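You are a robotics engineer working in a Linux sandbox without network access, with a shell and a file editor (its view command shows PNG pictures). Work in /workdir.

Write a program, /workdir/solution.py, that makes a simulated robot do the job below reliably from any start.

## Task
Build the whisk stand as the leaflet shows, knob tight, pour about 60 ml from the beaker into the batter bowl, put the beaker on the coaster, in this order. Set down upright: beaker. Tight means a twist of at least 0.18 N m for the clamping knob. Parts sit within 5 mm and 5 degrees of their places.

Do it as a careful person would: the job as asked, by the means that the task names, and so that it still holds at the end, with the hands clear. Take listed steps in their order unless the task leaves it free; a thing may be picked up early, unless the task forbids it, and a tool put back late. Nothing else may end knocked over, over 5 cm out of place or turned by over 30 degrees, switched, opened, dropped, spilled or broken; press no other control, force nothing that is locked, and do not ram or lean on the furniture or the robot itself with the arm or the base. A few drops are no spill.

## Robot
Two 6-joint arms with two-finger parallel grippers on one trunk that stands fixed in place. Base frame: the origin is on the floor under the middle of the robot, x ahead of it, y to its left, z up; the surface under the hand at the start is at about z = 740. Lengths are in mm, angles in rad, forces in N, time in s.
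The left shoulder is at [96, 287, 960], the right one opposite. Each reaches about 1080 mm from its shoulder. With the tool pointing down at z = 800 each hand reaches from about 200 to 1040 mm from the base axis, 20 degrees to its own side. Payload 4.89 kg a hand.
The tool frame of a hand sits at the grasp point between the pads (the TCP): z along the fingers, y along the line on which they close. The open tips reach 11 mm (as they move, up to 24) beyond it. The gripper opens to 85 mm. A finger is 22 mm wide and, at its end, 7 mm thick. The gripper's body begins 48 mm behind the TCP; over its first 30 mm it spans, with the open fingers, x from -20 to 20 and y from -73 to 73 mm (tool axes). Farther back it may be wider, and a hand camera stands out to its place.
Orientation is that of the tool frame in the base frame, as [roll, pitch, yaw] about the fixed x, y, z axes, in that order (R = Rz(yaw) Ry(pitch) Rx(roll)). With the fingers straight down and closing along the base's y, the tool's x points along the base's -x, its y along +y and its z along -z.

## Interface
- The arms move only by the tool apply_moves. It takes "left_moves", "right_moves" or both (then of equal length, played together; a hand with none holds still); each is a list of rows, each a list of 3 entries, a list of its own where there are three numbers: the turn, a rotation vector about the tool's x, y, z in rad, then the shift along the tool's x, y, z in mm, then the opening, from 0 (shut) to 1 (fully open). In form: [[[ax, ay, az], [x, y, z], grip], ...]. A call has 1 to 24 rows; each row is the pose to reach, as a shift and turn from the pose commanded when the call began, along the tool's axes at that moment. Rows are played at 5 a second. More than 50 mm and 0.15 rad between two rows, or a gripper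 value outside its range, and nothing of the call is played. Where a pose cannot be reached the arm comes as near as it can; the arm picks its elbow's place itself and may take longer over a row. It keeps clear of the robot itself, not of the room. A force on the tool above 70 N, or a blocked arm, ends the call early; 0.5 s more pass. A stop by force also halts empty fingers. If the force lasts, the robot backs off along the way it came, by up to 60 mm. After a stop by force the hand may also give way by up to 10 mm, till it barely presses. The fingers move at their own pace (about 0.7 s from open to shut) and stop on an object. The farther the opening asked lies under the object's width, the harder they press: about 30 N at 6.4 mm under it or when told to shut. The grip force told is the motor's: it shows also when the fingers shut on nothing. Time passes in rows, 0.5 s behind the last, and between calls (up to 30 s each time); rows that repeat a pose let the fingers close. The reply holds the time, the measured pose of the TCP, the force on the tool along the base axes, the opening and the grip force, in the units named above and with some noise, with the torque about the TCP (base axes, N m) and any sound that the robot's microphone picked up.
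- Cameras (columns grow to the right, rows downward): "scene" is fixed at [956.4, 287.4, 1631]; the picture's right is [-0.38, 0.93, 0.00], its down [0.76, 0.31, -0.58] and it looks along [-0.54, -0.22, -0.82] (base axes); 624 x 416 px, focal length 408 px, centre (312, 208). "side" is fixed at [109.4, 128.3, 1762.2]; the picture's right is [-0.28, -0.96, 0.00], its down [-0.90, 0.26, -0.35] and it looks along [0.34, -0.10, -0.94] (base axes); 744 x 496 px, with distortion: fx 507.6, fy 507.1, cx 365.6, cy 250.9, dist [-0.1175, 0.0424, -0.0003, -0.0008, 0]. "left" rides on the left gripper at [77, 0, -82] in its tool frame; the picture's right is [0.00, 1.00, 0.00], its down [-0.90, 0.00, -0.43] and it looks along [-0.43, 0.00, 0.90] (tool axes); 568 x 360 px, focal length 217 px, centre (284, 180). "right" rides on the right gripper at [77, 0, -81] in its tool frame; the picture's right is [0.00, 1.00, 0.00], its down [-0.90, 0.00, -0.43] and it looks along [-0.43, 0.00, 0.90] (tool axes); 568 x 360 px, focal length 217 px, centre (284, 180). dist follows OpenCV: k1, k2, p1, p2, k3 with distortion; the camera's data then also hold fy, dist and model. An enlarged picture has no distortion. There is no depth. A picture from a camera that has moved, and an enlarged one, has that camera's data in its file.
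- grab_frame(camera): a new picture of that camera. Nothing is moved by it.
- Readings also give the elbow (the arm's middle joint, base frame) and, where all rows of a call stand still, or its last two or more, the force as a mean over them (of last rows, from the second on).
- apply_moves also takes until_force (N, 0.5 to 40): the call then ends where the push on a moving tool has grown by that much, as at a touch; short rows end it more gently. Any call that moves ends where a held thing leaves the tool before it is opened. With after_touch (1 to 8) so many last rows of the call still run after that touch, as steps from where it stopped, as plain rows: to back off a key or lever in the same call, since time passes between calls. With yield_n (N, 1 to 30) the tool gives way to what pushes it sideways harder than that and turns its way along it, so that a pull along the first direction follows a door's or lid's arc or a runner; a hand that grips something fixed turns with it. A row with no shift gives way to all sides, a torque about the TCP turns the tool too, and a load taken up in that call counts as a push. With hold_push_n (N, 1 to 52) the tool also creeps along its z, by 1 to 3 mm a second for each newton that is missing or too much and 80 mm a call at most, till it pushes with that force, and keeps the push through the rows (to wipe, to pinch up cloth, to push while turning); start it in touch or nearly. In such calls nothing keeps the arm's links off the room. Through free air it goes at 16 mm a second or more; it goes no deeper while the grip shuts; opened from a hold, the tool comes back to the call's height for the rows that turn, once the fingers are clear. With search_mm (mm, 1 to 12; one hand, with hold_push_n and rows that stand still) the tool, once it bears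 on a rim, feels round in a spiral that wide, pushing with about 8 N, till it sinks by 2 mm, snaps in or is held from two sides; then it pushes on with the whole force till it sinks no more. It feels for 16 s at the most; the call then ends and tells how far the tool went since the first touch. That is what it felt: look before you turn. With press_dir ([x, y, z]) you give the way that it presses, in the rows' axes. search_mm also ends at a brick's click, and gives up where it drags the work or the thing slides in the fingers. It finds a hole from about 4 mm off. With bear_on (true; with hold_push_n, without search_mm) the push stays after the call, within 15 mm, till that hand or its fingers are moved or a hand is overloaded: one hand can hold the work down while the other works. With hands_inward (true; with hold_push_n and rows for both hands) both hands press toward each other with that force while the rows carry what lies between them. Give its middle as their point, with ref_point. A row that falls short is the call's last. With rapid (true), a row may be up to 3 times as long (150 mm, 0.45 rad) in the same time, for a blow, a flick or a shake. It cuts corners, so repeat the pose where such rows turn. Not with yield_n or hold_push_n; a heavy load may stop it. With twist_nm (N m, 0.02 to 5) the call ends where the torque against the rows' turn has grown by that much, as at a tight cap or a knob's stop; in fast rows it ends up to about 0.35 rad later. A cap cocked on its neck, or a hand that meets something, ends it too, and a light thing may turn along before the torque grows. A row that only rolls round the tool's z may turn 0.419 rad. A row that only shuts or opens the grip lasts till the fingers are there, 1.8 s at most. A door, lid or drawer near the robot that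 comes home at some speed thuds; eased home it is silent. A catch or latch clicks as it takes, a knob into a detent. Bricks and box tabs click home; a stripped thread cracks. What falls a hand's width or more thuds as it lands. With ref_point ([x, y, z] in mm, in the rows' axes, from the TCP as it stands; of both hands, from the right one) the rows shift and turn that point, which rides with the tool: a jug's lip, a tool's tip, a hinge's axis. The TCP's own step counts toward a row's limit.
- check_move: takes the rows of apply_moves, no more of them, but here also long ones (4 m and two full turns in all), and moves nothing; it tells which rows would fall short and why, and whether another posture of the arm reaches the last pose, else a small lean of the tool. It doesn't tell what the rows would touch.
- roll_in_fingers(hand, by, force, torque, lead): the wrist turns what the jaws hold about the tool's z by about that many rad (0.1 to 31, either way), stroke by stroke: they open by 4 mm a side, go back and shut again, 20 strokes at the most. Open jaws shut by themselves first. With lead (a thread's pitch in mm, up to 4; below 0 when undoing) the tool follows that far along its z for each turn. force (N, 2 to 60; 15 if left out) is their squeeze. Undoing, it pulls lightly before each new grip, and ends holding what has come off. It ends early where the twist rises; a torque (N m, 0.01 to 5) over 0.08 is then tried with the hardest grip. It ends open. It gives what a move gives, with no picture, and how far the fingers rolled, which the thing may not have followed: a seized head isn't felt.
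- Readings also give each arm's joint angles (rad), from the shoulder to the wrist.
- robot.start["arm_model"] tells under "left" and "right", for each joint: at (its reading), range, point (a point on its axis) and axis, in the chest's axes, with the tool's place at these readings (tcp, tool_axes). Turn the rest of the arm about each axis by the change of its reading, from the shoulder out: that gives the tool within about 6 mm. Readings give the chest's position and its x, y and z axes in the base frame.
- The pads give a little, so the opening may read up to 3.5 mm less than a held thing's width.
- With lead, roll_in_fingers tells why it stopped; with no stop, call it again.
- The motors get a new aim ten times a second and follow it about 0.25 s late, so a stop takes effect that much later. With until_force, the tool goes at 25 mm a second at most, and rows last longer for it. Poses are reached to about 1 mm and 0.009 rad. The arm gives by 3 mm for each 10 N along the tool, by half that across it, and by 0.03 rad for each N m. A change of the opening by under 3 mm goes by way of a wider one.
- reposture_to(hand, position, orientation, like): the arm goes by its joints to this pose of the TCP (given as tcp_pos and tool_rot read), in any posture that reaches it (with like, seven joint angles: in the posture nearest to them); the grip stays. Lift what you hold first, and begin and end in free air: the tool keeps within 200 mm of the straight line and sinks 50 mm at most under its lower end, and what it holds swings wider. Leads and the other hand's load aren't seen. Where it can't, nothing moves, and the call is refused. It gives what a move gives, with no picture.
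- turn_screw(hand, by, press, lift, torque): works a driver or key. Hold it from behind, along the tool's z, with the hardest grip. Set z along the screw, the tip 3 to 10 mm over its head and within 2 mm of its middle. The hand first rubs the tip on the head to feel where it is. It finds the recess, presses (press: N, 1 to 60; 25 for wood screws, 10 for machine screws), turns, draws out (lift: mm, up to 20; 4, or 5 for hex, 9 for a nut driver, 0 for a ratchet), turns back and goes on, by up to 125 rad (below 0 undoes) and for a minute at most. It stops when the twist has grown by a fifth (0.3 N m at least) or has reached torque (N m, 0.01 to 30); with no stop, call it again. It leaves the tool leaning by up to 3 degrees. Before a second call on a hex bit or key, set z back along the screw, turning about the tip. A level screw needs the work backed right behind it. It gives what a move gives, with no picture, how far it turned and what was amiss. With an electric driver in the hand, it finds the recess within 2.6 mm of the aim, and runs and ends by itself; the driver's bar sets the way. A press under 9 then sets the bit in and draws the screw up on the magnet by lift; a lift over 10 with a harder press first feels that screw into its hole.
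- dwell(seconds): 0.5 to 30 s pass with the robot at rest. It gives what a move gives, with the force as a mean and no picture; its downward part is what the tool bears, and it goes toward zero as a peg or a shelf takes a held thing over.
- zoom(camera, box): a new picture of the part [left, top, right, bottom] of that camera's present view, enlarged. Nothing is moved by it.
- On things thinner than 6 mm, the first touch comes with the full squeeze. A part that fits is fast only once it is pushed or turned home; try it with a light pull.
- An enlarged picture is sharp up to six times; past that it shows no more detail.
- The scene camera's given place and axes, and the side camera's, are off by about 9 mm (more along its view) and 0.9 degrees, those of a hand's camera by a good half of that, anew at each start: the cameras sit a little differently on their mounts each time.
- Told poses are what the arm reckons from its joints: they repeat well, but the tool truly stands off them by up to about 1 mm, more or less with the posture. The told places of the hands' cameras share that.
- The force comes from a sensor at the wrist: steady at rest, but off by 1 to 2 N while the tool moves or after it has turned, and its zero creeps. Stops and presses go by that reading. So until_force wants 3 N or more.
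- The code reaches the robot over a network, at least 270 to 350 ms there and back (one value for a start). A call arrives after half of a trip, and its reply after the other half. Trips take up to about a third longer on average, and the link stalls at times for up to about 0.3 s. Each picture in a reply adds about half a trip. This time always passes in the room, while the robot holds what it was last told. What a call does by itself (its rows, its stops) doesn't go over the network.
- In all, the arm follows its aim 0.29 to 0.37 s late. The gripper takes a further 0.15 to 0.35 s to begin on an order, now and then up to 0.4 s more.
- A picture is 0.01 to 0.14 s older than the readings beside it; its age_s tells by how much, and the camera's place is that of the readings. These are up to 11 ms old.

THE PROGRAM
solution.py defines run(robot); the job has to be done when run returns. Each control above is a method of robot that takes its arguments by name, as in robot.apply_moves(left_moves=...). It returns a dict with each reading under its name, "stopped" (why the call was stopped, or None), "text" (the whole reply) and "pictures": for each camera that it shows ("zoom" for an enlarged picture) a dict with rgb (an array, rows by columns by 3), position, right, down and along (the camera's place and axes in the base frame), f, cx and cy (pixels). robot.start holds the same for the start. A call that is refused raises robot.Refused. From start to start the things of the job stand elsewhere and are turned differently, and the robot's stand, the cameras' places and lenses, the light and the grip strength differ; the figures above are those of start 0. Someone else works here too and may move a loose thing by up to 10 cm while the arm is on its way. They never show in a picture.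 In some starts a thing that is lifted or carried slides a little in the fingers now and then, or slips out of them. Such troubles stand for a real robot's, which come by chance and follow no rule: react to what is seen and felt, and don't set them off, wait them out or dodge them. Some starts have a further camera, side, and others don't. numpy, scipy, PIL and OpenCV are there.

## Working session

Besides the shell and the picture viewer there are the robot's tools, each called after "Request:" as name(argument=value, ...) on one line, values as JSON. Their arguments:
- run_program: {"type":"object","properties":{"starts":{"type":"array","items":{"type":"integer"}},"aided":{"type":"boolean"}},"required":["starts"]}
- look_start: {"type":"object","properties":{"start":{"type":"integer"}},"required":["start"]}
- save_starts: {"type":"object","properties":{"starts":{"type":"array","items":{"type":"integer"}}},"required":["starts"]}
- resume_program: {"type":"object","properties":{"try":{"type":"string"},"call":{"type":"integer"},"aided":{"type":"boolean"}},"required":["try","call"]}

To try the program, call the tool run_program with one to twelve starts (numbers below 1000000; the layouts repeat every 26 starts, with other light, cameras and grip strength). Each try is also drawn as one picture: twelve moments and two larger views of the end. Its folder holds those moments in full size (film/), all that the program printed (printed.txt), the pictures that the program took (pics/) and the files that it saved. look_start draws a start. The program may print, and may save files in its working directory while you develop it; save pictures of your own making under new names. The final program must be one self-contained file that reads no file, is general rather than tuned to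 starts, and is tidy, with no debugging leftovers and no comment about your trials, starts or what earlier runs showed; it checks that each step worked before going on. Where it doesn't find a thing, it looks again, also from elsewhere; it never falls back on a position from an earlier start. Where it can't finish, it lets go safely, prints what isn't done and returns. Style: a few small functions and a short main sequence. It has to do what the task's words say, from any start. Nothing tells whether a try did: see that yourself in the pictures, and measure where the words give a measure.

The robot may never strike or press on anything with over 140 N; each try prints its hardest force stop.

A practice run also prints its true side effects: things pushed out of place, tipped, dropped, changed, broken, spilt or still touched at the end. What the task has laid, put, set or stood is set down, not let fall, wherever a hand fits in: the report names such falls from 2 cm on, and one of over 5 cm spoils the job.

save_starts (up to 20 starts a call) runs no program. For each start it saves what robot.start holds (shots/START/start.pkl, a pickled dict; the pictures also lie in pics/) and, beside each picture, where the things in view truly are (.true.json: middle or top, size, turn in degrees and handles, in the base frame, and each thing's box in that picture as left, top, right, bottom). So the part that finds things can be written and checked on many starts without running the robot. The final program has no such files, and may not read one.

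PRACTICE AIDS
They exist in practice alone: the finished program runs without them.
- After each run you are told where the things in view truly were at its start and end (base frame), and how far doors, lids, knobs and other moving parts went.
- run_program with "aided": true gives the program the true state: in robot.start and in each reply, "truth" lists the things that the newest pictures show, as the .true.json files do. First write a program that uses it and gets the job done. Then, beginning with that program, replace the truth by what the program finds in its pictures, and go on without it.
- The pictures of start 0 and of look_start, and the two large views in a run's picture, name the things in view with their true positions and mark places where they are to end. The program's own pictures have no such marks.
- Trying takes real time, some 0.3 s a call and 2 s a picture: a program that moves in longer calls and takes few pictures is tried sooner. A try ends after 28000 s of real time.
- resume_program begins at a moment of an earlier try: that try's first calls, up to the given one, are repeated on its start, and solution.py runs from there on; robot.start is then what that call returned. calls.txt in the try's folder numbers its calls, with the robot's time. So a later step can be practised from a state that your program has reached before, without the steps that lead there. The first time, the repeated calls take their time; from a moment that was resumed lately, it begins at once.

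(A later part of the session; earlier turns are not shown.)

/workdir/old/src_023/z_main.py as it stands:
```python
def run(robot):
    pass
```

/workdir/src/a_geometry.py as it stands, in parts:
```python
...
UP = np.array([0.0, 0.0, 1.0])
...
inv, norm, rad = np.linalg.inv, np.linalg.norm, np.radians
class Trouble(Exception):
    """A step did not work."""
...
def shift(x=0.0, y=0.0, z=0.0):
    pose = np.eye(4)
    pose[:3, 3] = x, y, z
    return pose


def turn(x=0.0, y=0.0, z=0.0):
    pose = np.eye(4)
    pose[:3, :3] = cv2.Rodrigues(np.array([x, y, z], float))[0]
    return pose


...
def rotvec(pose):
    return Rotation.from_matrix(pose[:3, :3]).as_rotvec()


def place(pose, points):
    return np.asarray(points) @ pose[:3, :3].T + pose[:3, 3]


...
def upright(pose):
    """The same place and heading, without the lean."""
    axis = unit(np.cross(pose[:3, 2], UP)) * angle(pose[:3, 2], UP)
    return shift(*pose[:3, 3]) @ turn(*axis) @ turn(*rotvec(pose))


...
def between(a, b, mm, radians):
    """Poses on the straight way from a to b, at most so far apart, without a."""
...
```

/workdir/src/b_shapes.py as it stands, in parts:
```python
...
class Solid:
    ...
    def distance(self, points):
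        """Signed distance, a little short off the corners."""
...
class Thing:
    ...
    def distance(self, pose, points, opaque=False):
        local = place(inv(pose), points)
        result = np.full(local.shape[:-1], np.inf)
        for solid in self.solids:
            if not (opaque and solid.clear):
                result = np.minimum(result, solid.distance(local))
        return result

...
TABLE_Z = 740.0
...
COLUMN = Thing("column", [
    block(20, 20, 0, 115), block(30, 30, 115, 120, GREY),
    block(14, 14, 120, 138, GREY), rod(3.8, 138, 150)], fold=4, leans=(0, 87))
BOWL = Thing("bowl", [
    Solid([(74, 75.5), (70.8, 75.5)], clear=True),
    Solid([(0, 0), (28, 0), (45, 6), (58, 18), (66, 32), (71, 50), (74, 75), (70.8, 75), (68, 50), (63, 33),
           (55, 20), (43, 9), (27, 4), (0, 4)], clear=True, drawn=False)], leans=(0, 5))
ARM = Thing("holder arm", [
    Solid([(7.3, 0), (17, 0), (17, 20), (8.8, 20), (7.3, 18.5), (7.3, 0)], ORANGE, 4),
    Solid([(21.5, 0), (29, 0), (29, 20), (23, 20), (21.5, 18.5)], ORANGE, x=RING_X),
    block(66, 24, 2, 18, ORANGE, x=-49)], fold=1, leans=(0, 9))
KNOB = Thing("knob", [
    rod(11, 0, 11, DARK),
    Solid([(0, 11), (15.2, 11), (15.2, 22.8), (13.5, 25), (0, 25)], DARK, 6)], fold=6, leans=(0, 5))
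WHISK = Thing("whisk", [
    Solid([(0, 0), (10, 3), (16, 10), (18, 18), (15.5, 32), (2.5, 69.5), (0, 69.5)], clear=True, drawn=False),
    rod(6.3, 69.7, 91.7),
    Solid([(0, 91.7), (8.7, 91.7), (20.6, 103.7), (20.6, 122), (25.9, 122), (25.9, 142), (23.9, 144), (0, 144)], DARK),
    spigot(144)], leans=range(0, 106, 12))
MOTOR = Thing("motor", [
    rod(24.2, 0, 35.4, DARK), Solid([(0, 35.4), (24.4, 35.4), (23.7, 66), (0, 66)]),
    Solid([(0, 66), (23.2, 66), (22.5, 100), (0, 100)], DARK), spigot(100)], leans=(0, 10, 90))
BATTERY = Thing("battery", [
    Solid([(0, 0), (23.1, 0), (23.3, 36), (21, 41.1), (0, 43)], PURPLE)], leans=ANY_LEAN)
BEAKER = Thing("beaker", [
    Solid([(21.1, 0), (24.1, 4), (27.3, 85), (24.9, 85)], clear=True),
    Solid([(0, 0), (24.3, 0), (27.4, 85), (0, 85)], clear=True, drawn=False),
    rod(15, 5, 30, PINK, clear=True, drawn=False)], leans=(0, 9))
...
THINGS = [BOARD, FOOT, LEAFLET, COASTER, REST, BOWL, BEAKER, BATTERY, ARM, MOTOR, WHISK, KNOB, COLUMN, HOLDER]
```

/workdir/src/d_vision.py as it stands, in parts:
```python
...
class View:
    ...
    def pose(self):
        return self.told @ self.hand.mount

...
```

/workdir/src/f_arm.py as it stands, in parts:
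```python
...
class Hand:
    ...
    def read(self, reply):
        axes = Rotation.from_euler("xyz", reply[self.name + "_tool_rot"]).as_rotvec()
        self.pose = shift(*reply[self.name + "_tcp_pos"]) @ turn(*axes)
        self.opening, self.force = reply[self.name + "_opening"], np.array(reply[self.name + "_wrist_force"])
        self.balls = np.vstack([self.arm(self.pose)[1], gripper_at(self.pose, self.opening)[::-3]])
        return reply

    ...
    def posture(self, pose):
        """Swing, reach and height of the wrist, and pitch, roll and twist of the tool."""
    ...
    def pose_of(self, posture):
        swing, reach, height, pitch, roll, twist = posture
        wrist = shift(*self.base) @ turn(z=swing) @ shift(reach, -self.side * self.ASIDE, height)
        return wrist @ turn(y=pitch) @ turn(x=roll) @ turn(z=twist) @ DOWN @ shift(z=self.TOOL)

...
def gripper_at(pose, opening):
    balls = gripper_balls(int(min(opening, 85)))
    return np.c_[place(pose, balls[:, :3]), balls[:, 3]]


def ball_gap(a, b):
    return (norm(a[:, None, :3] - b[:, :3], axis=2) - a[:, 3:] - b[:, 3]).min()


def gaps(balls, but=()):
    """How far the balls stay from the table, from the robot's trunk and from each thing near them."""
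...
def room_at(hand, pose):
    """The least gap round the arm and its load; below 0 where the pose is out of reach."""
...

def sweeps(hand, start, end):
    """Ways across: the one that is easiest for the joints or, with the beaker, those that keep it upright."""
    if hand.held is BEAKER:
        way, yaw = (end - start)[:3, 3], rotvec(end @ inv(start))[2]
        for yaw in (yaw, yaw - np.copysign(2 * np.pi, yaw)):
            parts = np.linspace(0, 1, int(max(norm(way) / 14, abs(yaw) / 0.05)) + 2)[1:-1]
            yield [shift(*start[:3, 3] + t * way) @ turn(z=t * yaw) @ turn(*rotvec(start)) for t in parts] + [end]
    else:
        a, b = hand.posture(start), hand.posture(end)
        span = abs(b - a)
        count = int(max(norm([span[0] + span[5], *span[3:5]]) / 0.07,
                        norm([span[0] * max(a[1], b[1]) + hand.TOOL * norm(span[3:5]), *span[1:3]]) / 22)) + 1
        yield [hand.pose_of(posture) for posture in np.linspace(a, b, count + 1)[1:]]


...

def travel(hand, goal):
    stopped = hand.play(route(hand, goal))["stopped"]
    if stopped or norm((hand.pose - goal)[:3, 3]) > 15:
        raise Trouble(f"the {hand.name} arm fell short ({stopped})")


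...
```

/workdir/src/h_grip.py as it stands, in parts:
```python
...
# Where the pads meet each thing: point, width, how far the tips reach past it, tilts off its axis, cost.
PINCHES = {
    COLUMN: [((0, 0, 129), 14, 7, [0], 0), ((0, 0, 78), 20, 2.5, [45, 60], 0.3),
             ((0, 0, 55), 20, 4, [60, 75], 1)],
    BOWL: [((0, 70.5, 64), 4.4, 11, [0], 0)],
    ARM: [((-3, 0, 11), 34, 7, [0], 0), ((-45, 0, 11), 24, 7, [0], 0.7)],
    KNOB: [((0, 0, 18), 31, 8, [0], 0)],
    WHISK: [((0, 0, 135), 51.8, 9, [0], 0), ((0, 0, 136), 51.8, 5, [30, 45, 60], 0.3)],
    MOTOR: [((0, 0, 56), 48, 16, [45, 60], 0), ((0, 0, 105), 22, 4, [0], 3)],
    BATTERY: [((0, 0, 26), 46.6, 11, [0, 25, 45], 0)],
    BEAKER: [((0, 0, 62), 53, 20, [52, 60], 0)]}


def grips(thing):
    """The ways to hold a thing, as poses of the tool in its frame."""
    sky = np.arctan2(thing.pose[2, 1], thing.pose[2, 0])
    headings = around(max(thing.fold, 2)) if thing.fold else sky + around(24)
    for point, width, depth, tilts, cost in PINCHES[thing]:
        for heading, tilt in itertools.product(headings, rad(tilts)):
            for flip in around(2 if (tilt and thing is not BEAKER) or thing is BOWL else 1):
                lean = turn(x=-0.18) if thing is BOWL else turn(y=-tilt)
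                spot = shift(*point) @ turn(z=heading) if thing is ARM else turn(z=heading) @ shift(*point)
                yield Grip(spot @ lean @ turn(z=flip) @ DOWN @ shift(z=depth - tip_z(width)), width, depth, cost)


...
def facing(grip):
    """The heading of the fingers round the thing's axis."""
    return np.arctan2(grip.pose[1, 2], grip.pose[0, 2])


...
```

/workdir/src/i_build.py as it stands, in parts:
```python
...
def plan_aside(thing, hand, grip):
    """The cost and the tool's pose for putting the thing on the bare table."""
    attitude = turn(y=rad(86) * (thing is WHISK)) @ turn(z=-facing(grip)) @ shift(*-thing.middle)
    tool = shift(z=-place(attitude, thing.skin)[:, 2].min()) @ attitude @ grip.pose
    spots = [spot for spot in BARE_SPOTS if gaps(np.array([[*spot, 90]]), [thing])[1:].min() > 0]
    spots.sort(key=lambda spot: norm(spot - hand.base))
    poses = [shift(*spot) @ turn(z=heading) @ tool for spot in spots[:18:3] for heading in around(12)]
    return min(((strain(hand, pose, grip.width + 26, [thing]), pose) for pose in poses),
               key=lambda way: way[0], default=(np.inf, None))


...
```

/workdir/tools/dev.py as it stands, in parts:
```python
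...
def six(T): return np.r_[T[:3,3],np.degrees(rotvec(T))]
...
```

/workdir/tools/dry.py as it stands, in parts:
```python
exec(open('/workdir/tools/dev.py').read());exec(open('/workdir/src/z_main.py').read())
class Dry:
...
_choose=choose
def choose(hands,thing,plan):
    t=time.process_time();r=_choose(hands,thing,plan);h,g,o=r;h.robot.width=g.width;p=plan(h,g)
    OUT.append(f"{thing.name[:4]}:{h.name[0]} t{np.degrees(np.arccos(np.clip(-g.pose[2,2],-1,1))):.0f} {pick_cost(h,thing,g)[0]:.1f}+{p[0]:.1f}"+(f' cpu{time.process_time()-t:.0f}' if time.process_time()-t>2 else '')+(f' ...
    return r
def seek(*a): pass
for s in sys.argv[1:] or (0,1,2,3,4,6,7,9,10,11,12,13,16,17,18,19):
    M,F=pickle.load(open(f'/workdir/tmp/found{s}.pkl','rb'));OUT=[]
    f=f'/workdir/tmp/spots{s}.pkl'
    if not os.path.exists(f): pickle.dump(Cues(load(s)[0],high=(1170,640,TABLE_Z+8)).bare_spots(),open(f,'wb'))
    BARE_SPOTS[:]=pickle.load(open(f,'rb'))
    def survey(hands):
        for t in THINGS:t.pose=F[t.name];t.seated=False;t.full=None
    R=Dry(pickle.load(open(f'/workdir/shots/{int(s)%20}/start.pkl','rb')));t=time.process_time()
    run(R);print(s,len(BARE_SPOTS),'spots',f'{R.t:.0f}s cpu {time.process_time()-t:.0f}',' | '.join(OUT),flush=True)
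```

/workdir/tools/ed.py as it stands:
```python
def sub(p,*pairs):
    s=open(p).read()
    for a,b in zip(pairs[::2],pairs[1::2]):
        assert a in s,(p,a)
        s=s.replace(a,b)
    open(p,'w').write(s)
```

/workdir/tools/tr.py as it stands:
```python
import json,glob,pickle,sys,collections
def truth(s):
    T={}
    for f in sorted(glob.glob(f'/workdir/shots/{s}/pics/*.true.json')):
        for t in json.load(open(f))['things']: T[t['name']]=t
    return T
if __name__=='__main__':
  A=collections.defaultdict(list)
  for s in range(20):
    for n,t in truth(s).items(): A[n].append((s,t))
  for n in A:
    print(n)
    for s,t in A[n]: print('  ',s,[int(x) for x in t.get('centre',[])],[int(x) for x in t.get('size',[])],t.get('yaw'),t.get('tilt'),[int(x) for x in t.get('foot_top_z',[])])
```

```bash
cd /workdir && python3 - <<'EOF'
exec(open('tools/ed.py').read())
sub('tools/dry.py','''    t=time.process_time();r=_choose(hands,thing,plan);h''','''    t=time.process_time()
    try: r=_choose(hands,thing,plan)
    except Trouble:
        if thing not in SEEN: SEEN.append(thing);explain(hands,thing,plan)
        raise
    h''','''def seek(*a): pass
''','''def seek(*a): pass
_route=route
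def route(hand,goal):
    try: return _route(hand,goal)
    except Trouble:
        if 'r' not in SEEN:
            SEEN.append('r');print('ROUTE',hand.name,hand.held and hand.held.name)
            for p in (hand.pose,goal): print('   ',p[:3,3],hand.posture(p),[(round(room_at(hand,shift(z=z)@p)),why(hand,shift(z=z)@p,max(hand.opening,85*hand.grip),[hand.held])[1]) for z in (0,22,44,66,100,150,200,300)])
        raise
''','OUT=[]','OUT=[];SEEN=[]')
open('tools/dev.py','a').write('''
def why(hand,pose,opening,but=()):
    slack,arm=hand.arm(pose);g=gripper_at(pose,opening);B=np.vstack([arm,g])
    if slack<.05: return -200+slack,'reach'
    R=[((B[:,2]-TABLE_Z-B[:,3]).min(),'table'),(gaps(B,THINGS)[1],'trunk'),(ball_gap(arm[:10],g[-14:]),'self'),(ball_gap(np.vstack([arm, g[-14:]]), hand.other.parked)-60,'other')]
    for t in THINGS:
        if t.pose is not None and t not in but:
            d=t.distance(t.pose,B[:,:3])-B[:,3];k=d.argmin();R.append((d[k],t.name+str(place(inv(pose),B[k,:3]).round())))
    return min(R)
def explain(hands,thing,plan):
    R=[]
    for h in hands:
        for g in grips(thing):
            p=thing.pose@g.pose
            if p[2,2]>-.3: continue
            w=min([why(h,p,g.width,[thing])]+[why(h,shift(z=z)@p,g.width+9,[] if z else [thing]) for z in (0,18,50)])
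            R.append((round(w[0],1),w[1],h.name,six(g.pose).round().tolist(),round(p[2,2],2),round(plan(h,g)[0],1) if w[0]>-15 else 0))
    print('EXPLAIN',thing.name,six(thing.pose))
    for r in sorted(R,reverse=True)[:8]: print('   ',*r)
''')
EOF
python3 tools/dry.py 1 7 9 10 16 4 11 12 19 13 | grep -v -E "^Done|^About|^Trouble|^Not done" | cut -c1-420
```

```text
EXPLAIN whisk [ 656.13 -286.55  759.05   30.41 -100.11 -113.83]
    -7.9 bowl[ -43.   -0. -101.] right [-10.0, 10.0, 144.0, 47.0, 113.0, -27.0] -0.67 1.4
    -7.9 bowl[ -43.   -0. -101.] left [-10.0, 10.0, 144.0, 47.0, 113.0, -27.0] -0.67 1.3
    -9.0 whisk[-0. 34. 15.] left [12.0, 7.0, 144.0, 139.0, 37.0, -80.0] -0.49 1.3
    -9.0 whisk[ 0. 34. 15.] left [10.0, 6.0, 147.0, 151.0, 40.0, -63.0] -0.44 1.0
    -9.0 whisk[  0. -34.  15.] left [12.0, 7.0, 144.0, 31.0, -117.0, 18.0] -0.49 1.2
    -9.0 whisk[  0. -34.  15.] left [10.0, 6.0, 147.0, 35.0, -131.0, 15.0] -0.44 0.9
    -9.2 whisk holder[ 80.   0. -98.] right [10.0, 10.0, 144.0, 129.0, 53.0, -74.0] -0.67 1.4
    -9.2 whisk holder[ 80.   0. -98.] left [10.0, 10.0, 144.0, 129.0, 53.0, -74.0] -0.67 1.3
1 130 spots 153s cpu 5 colu:l t0 0.9+0.4 | bowl:r t10 1.1+0.4 | hold:l t0 2.6+0.6 | knob:l t0 1.3+0.6
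EXPLAIN holder arm [445.3   -3.31 749.46   0.65  -0.23 -69.99]
    -0.4 bowl[ -0.  55. -60.] right [-45.0, 0.0, 28.0, 0.0, 180.0, 0.0] -1.0 0.5
    -0.4 bowl[ -0.  55. -60.] left [-45.0, 0.0, 28.0, 0.0, 180.0, 0.0] -1.0 0.5
    -0.4 bowl[  0. -55. -60.] right [-45.0, 0.0, 28.0, 180.0, -0.0, 0.0] -1.0 0.5
    -0.4 bowl[  0. -55. -60.] left [-45.0, 0.0, 28.0, 180.0, -0.0, 0.0] -1.0 0.5
    -7.4 bowl[ -0.  57. -61.] right [-3.0, 0.0, 28.0, 0.0, 180.0, 0.0] -1.0 0.5
    -7.4 bowl[ -0.  57. -61.] left [-3.0, 0.0, 28.0, 0.0, 180.0, 0.0] -1.0 0.5
    -7.4 bowl[  0. -57. -61.] right [-3.0, 0.0, 28.0, 180.0, -0.0, 0.0] -1.0 0.5
    -7.4 bowl[  0. -57. -61.] left [-3.0, 0.0, 28.0, 180.0, -0.0, 0.0] -1.0 0.5
7 84 spots 82s cpu 2 colu:r t0 0.9+0.4 | bowl:l t10 1.1+0.4
EXPLAIN column [724.01 -51.34 750.31  66.16  67.45  66.47]
    0.0 battery[ 3. 22.  3.] right [0.0, 20.0, 60.0, 80.0, -80.0, 62.0] -0.97 4.3
    0.0 battery[ 3. 22.  3.] left [0.0, 20.0, 60.0, 80.0, -80.0, 62.0] -0.97 inf
    0.0 battery[ -3. -23.   3.] right [0.0, 20.0, 60.0, 80.0, 80.0, -62.0] -0.97 inf
    0.0 battery[ -3. -23.   3.] left [0.0, 20.0, 60.0, 80.0, 80.0, -62.0] -0.97 inf
    -200.2 reach right [0.0, 19.0, 89.0, 91.0, 91.0, -52.0] -0.89 0
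    -200.2 reach right [0.0, 19.0, 89.0, 91.0, -91.0, 52.0] -0.89 0
    -200.2 reach right [0.0, 18.0, 65.0, 91.0, 91.0, -52.0] -0.89 0
    -200.2 reach right [0.0, 18.0, 65.0, 91.0, -91.0, 52.0] -0.89 0
9 87 spots 40s cpu 1 whis:r t60 6.2+0.5
EXPLAIN holder arm [369.77 -53.2  750.4    0.76  -1.13 -90.7 ]
    -9.5 bowl[  0. -57. -61.] right [-3.0, 0.0, 28.0, 180.0, -0.0, 0.0] -1.0 0.6
    -9.5 bowl[  0. -57. -61.] left [-3.0, 0.0, 28.0, 180.0, -0.0, 0.0] -1.0 0.5
    -9.5 bowl[  0.  57. -61.] right [-3.0, 0.0, 28.0, 0.0, 180.0, 0.0] -1.0 0.5
    -9.5 bowl[  0.  57. -61.] left [-3.0, 0.0, 28.0, 0.0, 180.0, 0.0] -1.0 0.5
    -12.8 bowl[ -0.  54. -60.] right [-45.0, 0.0, 28.0, 0.0, 180.0, 0.0] -1.0 0.5
    -12.8 bowl[ -0.  54. -60.] left [-45.0, 0.0, 28.0, 0.0, 180.0, 0.0] -1.0 0.5
    -12.8 bowl[  0. -54. -60.] right [-45.0, 0.0, 28.0, 180.0, -0.0, 0.0] -1.0 0.5
    -12.8 bowl[  0. -54. -60.] left [-45.0, 0.0, 28.0, 180.0, -0.0, 0.0] -1.0 0.5
10 70 spots 75s cpu 2 colu:l t0 0.9+0.4 | bowl:l t10 1.1+0.4
EXPLAIN motor [699.19 -39.29 764.91  63.63  77.09  77.36]
    -5.6 table right [-2.0, 4.0, 59.0, 117.0, -68.0, 68.0] -0.75 1.1
    -5.6 table right [-2.0, 4.0, 59.0, 62.0, 107.0, -36.0] -0.75 0.9
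    -10.2 table right [-3.0, 3.0, 59.0, 129.0, -53.0, 74.0] -0.61 1.2
    -10.2 table right [-3.0, 3.0, 59.0, 47.0, 113.0, -27.0] -0.61 0.9
    -18.5 leaflet[  -0.    0. -242.] left [1.0, 5.0, 59.0, 77.0, -100.0, 44.0] -0.84 0
    -18.5 leaflet[   0.   -0. -242.] left [1.0, 5.0, 59.0, 104.0, 80.0, -60.0] -0.84 0
    -47.0 leaflet[-122.  -54. -334.] left [3.0, 3.0, 60.0, 52.0, -126.0, 22.0] -0.5 0
    -47.0 leaflet[ 122.   54. -334.] left [3.0, 3.0, 60.0, 141.0, 58.0, -58.0] -0.5 0
16 134 spots 245s cpu 9 whis:r t45 1.4+0.7 cpu5 | colu:r t0 1.0+0.4 | bowl:l t10 1.1+0.4 | hold:r t0 1.7+0.5 | knob:l t0 1.1+0.6 | whis:r t30 1.7+0.7
ROUTE right whisk
    [816.79 -95.09 809.34] [  0.12 884.84  51.79   0.43   0.4   -0.21] [(3, 'table'), (3, 'table'), (3, 'table'), (3, 'trunk'), (-100, 'reach'), (-100, 'reach'), (-100, 'reach'), (-100, 'reach')]
    [ 583.64   54.67 1080.46] [  0.51 480.51 241.56  -1.04   0.11   0.06] [(48, 'self'), (67, 'self'), (87, 'self'), (90, 'self'), (90, 'self'), (90, 'self'), (90, 'trunk'), (90, 'trunk')]
4 77 spots 188s cpu 4 colu:r t0 0.9+0.4 | bowl:l t10 1.1+0.4 | hold:r t0 1.7+0.6 | knob:l t0 1.1+0.6 | whis:r t60 2.5+1.4
ROUTE right whisk
    [ 717.28 -169.57  808.25] [  0.1  829.77  29.65   0.7    0.22  -0.25] [(27, 'table'), (49, 'table'), (59, 'trunk'), (59, 'trunk'), (60, 'trunk'), (90, 'leaflet[ -0.  59. -61.]'), (90, 'leaflet[ -0.  63. -78.]'), (-100, 'reach')]
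    [ 421.08    8.85 1084.19] [  0.86 449.5  295.22  -0.58  -0.57  -0.69] [(35, 'trunk'), (57, 'trunk'), (78, 'trunk'), (78, 'trunk'), (78, 'trunk'), (78, 'trunk'), (78, 'trunk'), (78, 'trunk')]
11 113 spots 182s cpu 5 colu:l t0 1.0+0.4 | bowl:l t10 1.1+0.4 | hold:r t0 1.9+0.5 | knob:r t0 2.5+0.6 | whis:r t45 1.6+1.1
ROUTE right whisk
    [ 955.65 -170.01  810.34] [  0.08 802.89  61.79  -0.48   0.17  -0.24] [(30, 'table'), (52, 'table'), (66, 'leaflet[  0.  63. -78.]'), (77, 'leaflet[  0.  63. -78.]'), (90, 'leaflet[  0.  63. -78.]'), (90, 'leaflet[  0.  59. -61.]'), (90, 'leaflet[  0.  54. -44.]'), (90, 'trunk')]
    [ 577.3    23.75 1080.56] [  0.78 782.21 241.57   0.7   -0.86   0.73] [(35, 'self'), (37, 'self'), (34, 'self'), (29, 'self'), (-100, 'reach'), (-100, 'reach'), (-100, 'reach'), (-100, 'reach')]
12 70 spots 218s cpu 4 colu:l t0 0.9+0.4 | bowl:l t10 1.1+0.4 | hold:r t0 2.5+0.5 | knob:l t0 1.1+0.6 | whis:r t60 1.5+1.4
ROUTE right whisk
    [ 667.78 -409.14  802.29] [ -0.32 773.66 -38.92   1.03   0.28  -0.16] [(10, 'battery[  0. -29.  17.]'), (10, 'battery[ -8. -29.  17.]'), (10, 'battery[ -8. -29.  17.]'), (10, 'battery[ -7. -29.  17.]'), (16, 'trunk'), (90, 'trunk'), (90, 'trunk'), (90, 'trunk')]
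    [ 540.1   -41.91 1086.1 ] [  0.63 566.83 335.58  -0.21  -0.48  -1.15] [(36, 'trunk'), (58, 'trunk'), (82, 'trunk'), (90, 'trunk'), (90, 'trunk'), (90, 'trunk'), (90, 'trunk'), (90, 'trunk')]
19 86 spots 189s cpu 5 colu:r t60 1.7+1.2 | bowl:r t10 1.1+0.4 | hold:l t0 1.8+0.5 | knob:r t0 2.3+0.6 | whis:r t30 2.1+0.7
ROUTE left beaker
    [306.35 330.   842.88] [ -0.37 393.64  31.87   0.72   0.61   2.57] [(34, 'coaster[ 80.   0. -98.]'), (56, 'coaster[ 80.   0. -98.]'), (78, 'battery[   0.    0. -275.]'), (90, 'trunk'), (90, 'trunk'), (90, 'self'), (90, 'self'), (84, 'self')]
    [485.64 -70.24 921.81] [ -0.87 771.49 110.8    0.69   0.65   2.51] [(11, 'whisk holder[ 80.   0. -98.]'), (30, 'whisk holder[ 80.   0. -98.]'), (33, 'motor[-8. 30. 17.]'), (33, 'motor[-8. 30. 17.]'), (34, 'motor[-8. 30. 17.]'), (34, 'battery[-7. 30. 17.]'), (37, 'self'), (-100, 'reach')]
13 115 spots 351s cpu 22 colu:r t45 2.4+0.7 | bowl:l t10 1.1+0.4 | whis:l t60 1.2+0.6 | hold:l t0 1.7+0.5 | knob:r t0 2.6+0.6 | whis:r t60 1.4+1.3 | moto:r t45 1.3+0.7 | batt:l t25 1.4+0.6 | beak:l t52 1.7+2.7 cpu4 [  0.  60. -55.]
```

```bash
cd /workdir && python3 - <<'EOF'
exec(open('tools/ed.py').read())
s=open('src/f_arm.py').read()
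a,b=s.index('def sweeps('),s.index('def travel(')
s=s[:a]+'''def sweeps(hand, start, end, arch):
    """Arched ways across: the one that is easiest for the joints or those that keep the beaker upright."""
    a, b = hand.posture(start), hand.posture(end)
    span, bulge = abs(b - a), np.array([0, 500 - (a[1] + b[1]) / 2, 400, 0, 0, 0]) * arch / 400
    length = norm([span[0] * max(a[1], b[1]) + hand.TOOL * norm(span[3:5]), *(span + 3 * abs(bulge))[1:3]])
    yaw = rotvec(end @ inv(start))[2]
    for yaw in (yaw, yaw - np.copysign(2 * np.pi, yaw)) if hand.held is BEAKER else (0,):
        count = max(norm([span[0] + span[5], *span[3:5]]) / 0.07, abs(yaw) / 0.05, length / (15 if yaw else 22))
        parts = np.linspace(0, 1, int(count) + 2)[1:-1]
        poses = [hand.pose_of(a + t * (b - a) + 4 * t * (1 - t) * bulge) for t in parts]
        if hand.held is BEAKER:
            poses = [shift(*place(pose, -hand.TOOL * UP)) @ turn(z=t * yaw) @ turn(*rotvec(start)) @ shift(z=hand.TOOL)
                     for t, pose in zip(parts, poses)]
        yield poses + [end]


def headroom(hand, pose):
    """How far the hand can go straight up from the pose."""
    need = min(room_at(hand, pose), 8) - 4
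    return next((z for z in range(0, 400, 20) if room_at(hand, shift(z=z + 20) @ pose) < need), 400)


def route(hand, goal):
    """The lowest clear way to the goal: up, across and down."""
    def clear(pose):
        need = min(room - 3 + norm((pose - end)[:2, 3]) / 8 for room, end in zip(rooms, ends))
        return room_at(hand, pose) > (min(need, 10) if tight else 25)

    ends = hand.pose, goal
    rooms, rises = [max(room_at(hand, end), 0) for end in ends], [headroom(hand, end) for end in ends]
    lowest = 780 if norm((goal - hand.pose)[:2, 3]) < 170 else 930
    for tight, arch, height in itertools.product((False, True), (0, 100, 250), range(lowest, 1300, 50)):
        tops = [shift(z=np.clip(height - end[2, 3], 0, rise)) @ end for end, rise in zip(ends, rises)]
        for across in sweeps(hand, *tops, arch):
            if all(map(clear, across[::-5] + across)):
                legs = between(hand.pose, tops[0], 22, 1), across, between(tops[1], goal, 22, 1)
                stops = [hand.pose] + [pose for leg in legs for pose in leg[1::2] + leg[-1:]]
                return [pose for a, b in itertools.pairwise(stops) for pose in between(a, b, 48, 0.145)]
    raise Trouble(f"the {hand.name} arm finds no clear way")


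'''+s[b:]
open('src/f_arm.py','w').write(s)
s=open('src/h_grip.py').read()
a,b=s.index('PINCHES = {'),s.index('def grips(')
s=s[:a]+'''PINCHES = {
    COLUMN: [((0, 0, 129), 14, 7, [0], 0), ((0, 0, 78), 20, 2.5, [45, 60], 0.3),
             ((0, 0, 55), 20, 4, [60, 75], 1), ((0, 0, 90), 20, 6, [90], 1)],
    BOWL: [((0, 70.5, 64), 4.4, 11, [0], 0)],
    ARM: [((-3, 0, 11), 34, 7, [0], 0), ((-45, 0, 11), 24, 7, [0], 0.7),
          ((0, 0, 13), 34, 4, [20, 40], 1), ((-55, 0, 13), 24, 4, [20, 40], 1.5)],
    KNOB: [((0, 0, 18), 31, 8, [0], 0)],
    WHISK: [((0, 0, 135), 51.8, 9, [0], 0), ((0, 0, 136), 51.8, 6, [30, 45, 60, 75], 0.3),
            ((0, 0, 136), 51.8, 15, [90], 0.3)],
    MOTOR: [((0, 0, 56), 48, 15, [45, 60, 75, 90], 0), ((0, 0, 105), 22, 4, [0], 3)],
    BATTERY: [((0, 0, 26), 46.6, 12, [0, 25, 45], 0), ((0, 0, 22), 46.6, 14, [65, 90], 0.3)],
    BEAKER: [((0, 0, 62), 53, 20, [52, 60], 0)]}


'''+s[b:]
open('src/h_grip.py','w').write(s)
sub('src/i_build.py','''    attitude = turn(y=rad(86) * (thing is WHISK)) @ turn(z=-facing(grip)) @ shift(*-thing.middle)
''','''    lying = thing is WHISK or grip.pose[2, 2] > -0.35
    attitude = turn(y=rad(87) * lying) @ turn(z=-facing(grip)) @ shift(*-thing.middle)
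''')
EOF
cat > tools/dryall.sh <<'EOF'
cd /workdir
python3 tools/dry.py 0 1 2 3 4 6 7 9 > tmp/o1.txt 2>&1 &
python3 tools/dry.py 10 11 12 13 16 17 18 19 > tmp/o2.txt 2>&1; wait; cat tmp/o1.txt tmp/o2.txt | grep -v -E "^Done|^About|^Not done" | uniq | cut -c1-400
EOF
bash tools/dryall.sh
```

```text
0 110 spots 324s cpu 19 colu:l t0 0.9+0.4 | bowl:l t10 1.1+0.4 | hold:r t0 1.6+0.5 | knob:l t0 1.1+0.6 | whis:l t75 3.9+1.6 | moto:r t45 1.3+0.7 | batt:r t0 1.4+0.4 | beak:r t52 1.6+2.4 cpu9 [ 30. -60.  65.]
EXPLAIN whisk [ 656.13 -286.55  759.05   30.41 -100.11 -113.83]
    -5.5 whisk[ -0. -34.  15.] right [-10.0, 10.0, 140.0, 41.0, 99.0, -32.0] -0.71 2.1
    -5.5 whisk[ -0. -34.  15.] left [-10.0, 10.0, 140.0, 41.0, 99.0, -32.0] -0.71 1.9
    -7.0 whisk holder[ 3. 38.  8.] right [-7.0, 12.0, 140.0, 54.0, 94.0, -42.0] -0.86 1.8
    -7.0 whisk holder[ 3. 38.  8.] left [-7.0, 12.0, 140.0, 54.0, 94.0, -42.0] -0.86 2.0
    -7.5 bowl[ -43.   -0. -101.] right [-9.0, 9.0, 143.0, 47.0, 113.0, -27.0] -0.67 1.4
    -7.5 bowl[ -43.   -0. -101.] left [-9.0, 9.0, 143.0, 47.0, 113.0, -27.0] -0.67 1.4
    -7.8 whisk holder[  8.  37. -25.] right [-1.0, 6.0, 136.0, 58.0, 76.0, -58.0] -0.96 inf
    -7.8 whisk holder[  8.  37. -25.] left [-1.0, 6.0, 136.0, 58.0, 76.0, -58.0] -0.96 inf
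Trouble: no hand can take the whisk.
1 130 spots 154s cpu 8 colu:l t0 0.9+0.4 | bowl:r t10 1.1+0.4 | hold:l t0 2.6+0.6 | knob:l t0 1.3+0.6
2 105 spots 368s cpu 18 colu:l t0 1.2+0.4 | bowl:l t10 1.1+0.4 | hold:l t0 1.9+0.5 | whis:r t75 1.4+0.5 | knob:l t0 1.3+0.6 | whis:r t30 1.8+0.7 | moto:r t45 1.3+0.7 | batt:r t0 1.4+0.4 | beak:l t52 1.7+2.7 cpu8 [  0.  60. -55.]
3 96 spots 352s cpu 19 colu:r t0 0.9+0.4 | bowl:l t10 1.1+0.4 | hold:l t0 1.7+0.5 | knob:l t0 2.1+0.6 | whis:r t0 1.0+0.6 | moto:r t45 1.2+0.7 | batt:r t25 1.5+0.6 | beak:l t52 1.5+2.6 cpu8 [ 15. -60.  55.]
4 77 spots 363s cpu 14 colu:r t0 0.9+0.4 | bowl:l t10 1.1+0.4 | hold:r t0 1.7+0.6 | knob:l t0 1.1+0.6 | whis:r t75 1.4+2.0 | moto:l t45 1.3+0.7 | batt:r t25 1.2+0.6 | beak:r t52 2.0+2.6 cpu4 [-30.  40. -65.]
6 100 spots 328s cpu 17 colu:r t45 2.1+0.7 | bowl:l t10 1.1+0.4 | hold:l t0 2.4+0.5 | knob:l t0 1.8+0.6 | whis:l t0 1.2+0.6 cpu2 | moto:r t45 1.7+0.7 | batt:r t25 2.2+0.6 | beak:l t52 1.5+2.5 cpu9 [ 30.  40. -65.]
7 84 spots 343s cpu 15 colu:r t0 0.9+0.4 | bowl:l t10 1.1+0.4 | hold:r t20 3.0+0.4 | knob:l t0 1.2+0.6 | whis:r t45 1.6+1.0 | moto:r t45 1.7+0.7 | batt:r t0 1.2+0.4 | beak:r t52 1.5+2.3 cpu8 [ 30. -60.  65.]
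EXPLAIN whisk [ 510.28 -122.31  763.92   22.72 -109.18 -118.69]
    0.6 foot[ 3. 38.  8.] right [-3.0, 12.0, 143.0, 104.0, -80.0, 60.0] -0.88 0.6
    0.6 foot[ 3. 38.  8.] left [-3.0, 12.0, 143.0, 104.0, -80.0, 60.0] -0.88 0.6
    0.6 foot[ -3. -38.   8.] right [-3.0, 12.0, 143.0, 76.0, 100.0, -44.0] -0.88 0.6
    0.6 foot[ -3. -38.   8.] left [-3.0, 12.0, 143.0, 76.0, 100.0, -44.0] -0.88 0.7
    0.2 foot[-8. 33. 15.] right [-4.0, 14.0, 140.0, 93.0, -71.0, 71.0] -0.95 0.5
    0.2 foot[-8. 33. 15.] left [-4.0, 14.0, 140.0, 93.0, -71.0, 71.0] -0.95 0.7
    0.2 foot[  7. -33.  15.] right [-4.0, 14.0, 140.0, 67.0, 88.0, -52.0] -0.95 0.5
    0.2 foot[  7. -33.  15.] left [-4.0, 14.0, 140.0, 67.0, 88.0, -52.0] -0.95 0.8
Trouble: no hand can take the whisk.
9 87 spots 9s cpu 12 
10 70 spots 330s cpu 18 colu:l t0 0.9+0.4 | bowl:l t10 1.1+0.4 | hold:l t20 3.2+0.6 | knob:l t0 1.3+0.6 | whis:r t45 1.5+0.9 | moto:r t45 1.3+0.7 | batt:l t0 1.4+0.4 | beak:r t52 1.7+2.3 cpu9 [-15. -40.  65.]
11 113 spots 343s cpu 14 colu:l t0 1.0+0.4 | bowl:l t10 1.1+0.4 | hold:r t0 1.9+0.5 | knob:r t0 2.5+0.6 | whis:r t45 1.6+1.1 | moto:r t45 1.4+0.7 | batt:l t25 1.4+0.6 | beak:l t52 1.7+2.6 cpu5 [ 30.  40. -65.]
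12 70 spots 374s cpu 17 colu:l t0 0.9+0.4 | bowl:l t10 1.1+0.4 | hold:r t0 2.5+0.5 | knob:l t0 1.1+0.6 | whis:r t60 1.5+1.4 | moto:r t45 1.2+0.7 | batt:l t0 1.1+0.4 | beak:r t52 1.4+2.3 cpu8 [ 30. -60.  65.]
13 115 spots 379s cpu 15 colu:r t45 2.4+0.7 | bowl:l t10 1.1+0.4 | whis:l t75 1.3+0.5 | hold:l t0 1.7+0.5 | knob:r t0 2.6+0.6 | whis:r t60 1.4+1.3 | moto:r t45 1.2+0.7 | batt:l t25 1.4+0.6 | beak:l t52 1.7+2.7 cpu4 [  0.  60. -55.]
16 134 spots 390s cpu 23 whis:r t45 1.4+0.7 cpu7 | colu:r t0 1.0+0.4 | bowl:l t10 1.1+0.4 | hold:r t0 1.7+0.5 | knob:l t0 1.1+0.6 | whis:r t30 1.8+0.7 | moto:r t75 1.3+1.1 | batt:r t0 1.2+0.5 | beak:l t52 1.5+2.4 cpu8 [ 30.  40. -65.]
17 103 spots 375s cpu 16 whis:l t75 2.8+0.5 | colu:l t0 1.0+0.4 | bowl:r t10 1.0+0.4 | hold:r t0 1.9+0.5 | knob:l t0 1.1+0.6 | whis:l t45 1.6+0.9 | moto:r t45 1.2+0.7 | batt:r t0 1.2+0.4 | beak:r t52 1.4+2.3 cpu7 [ 15. -60.  65.]
18 62 spots 342s cpu 17 colu:r t0 1.0+0.4 | bowl:r t10 1.1+0.4 | hold:l t0 1.7+0.5 | knob:l t0 1.1+0.6 | whis:r t60 1.5+1.3 | moto:r t45 1.4+0.7 | batt:r t25 1.1+0.6 | beak:r t52 1.5+2.3 cpu8 [  0. -40.  65.]
19 86 spots 337s cpu 17 colu:r t60 1.7+1.2 | bowl:r t10 1.1+0.4 | hold:l t0 1.8+0.5 | knob:r t0 2.3+0.6 | whis:r t30 2.2+0.7 | moto:r t45 1.7+0.8 | batt:r t0 1.2+0.4 | beak:r t52 1.5+2.6 cpu9 [ 15. -60.  55.]
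```

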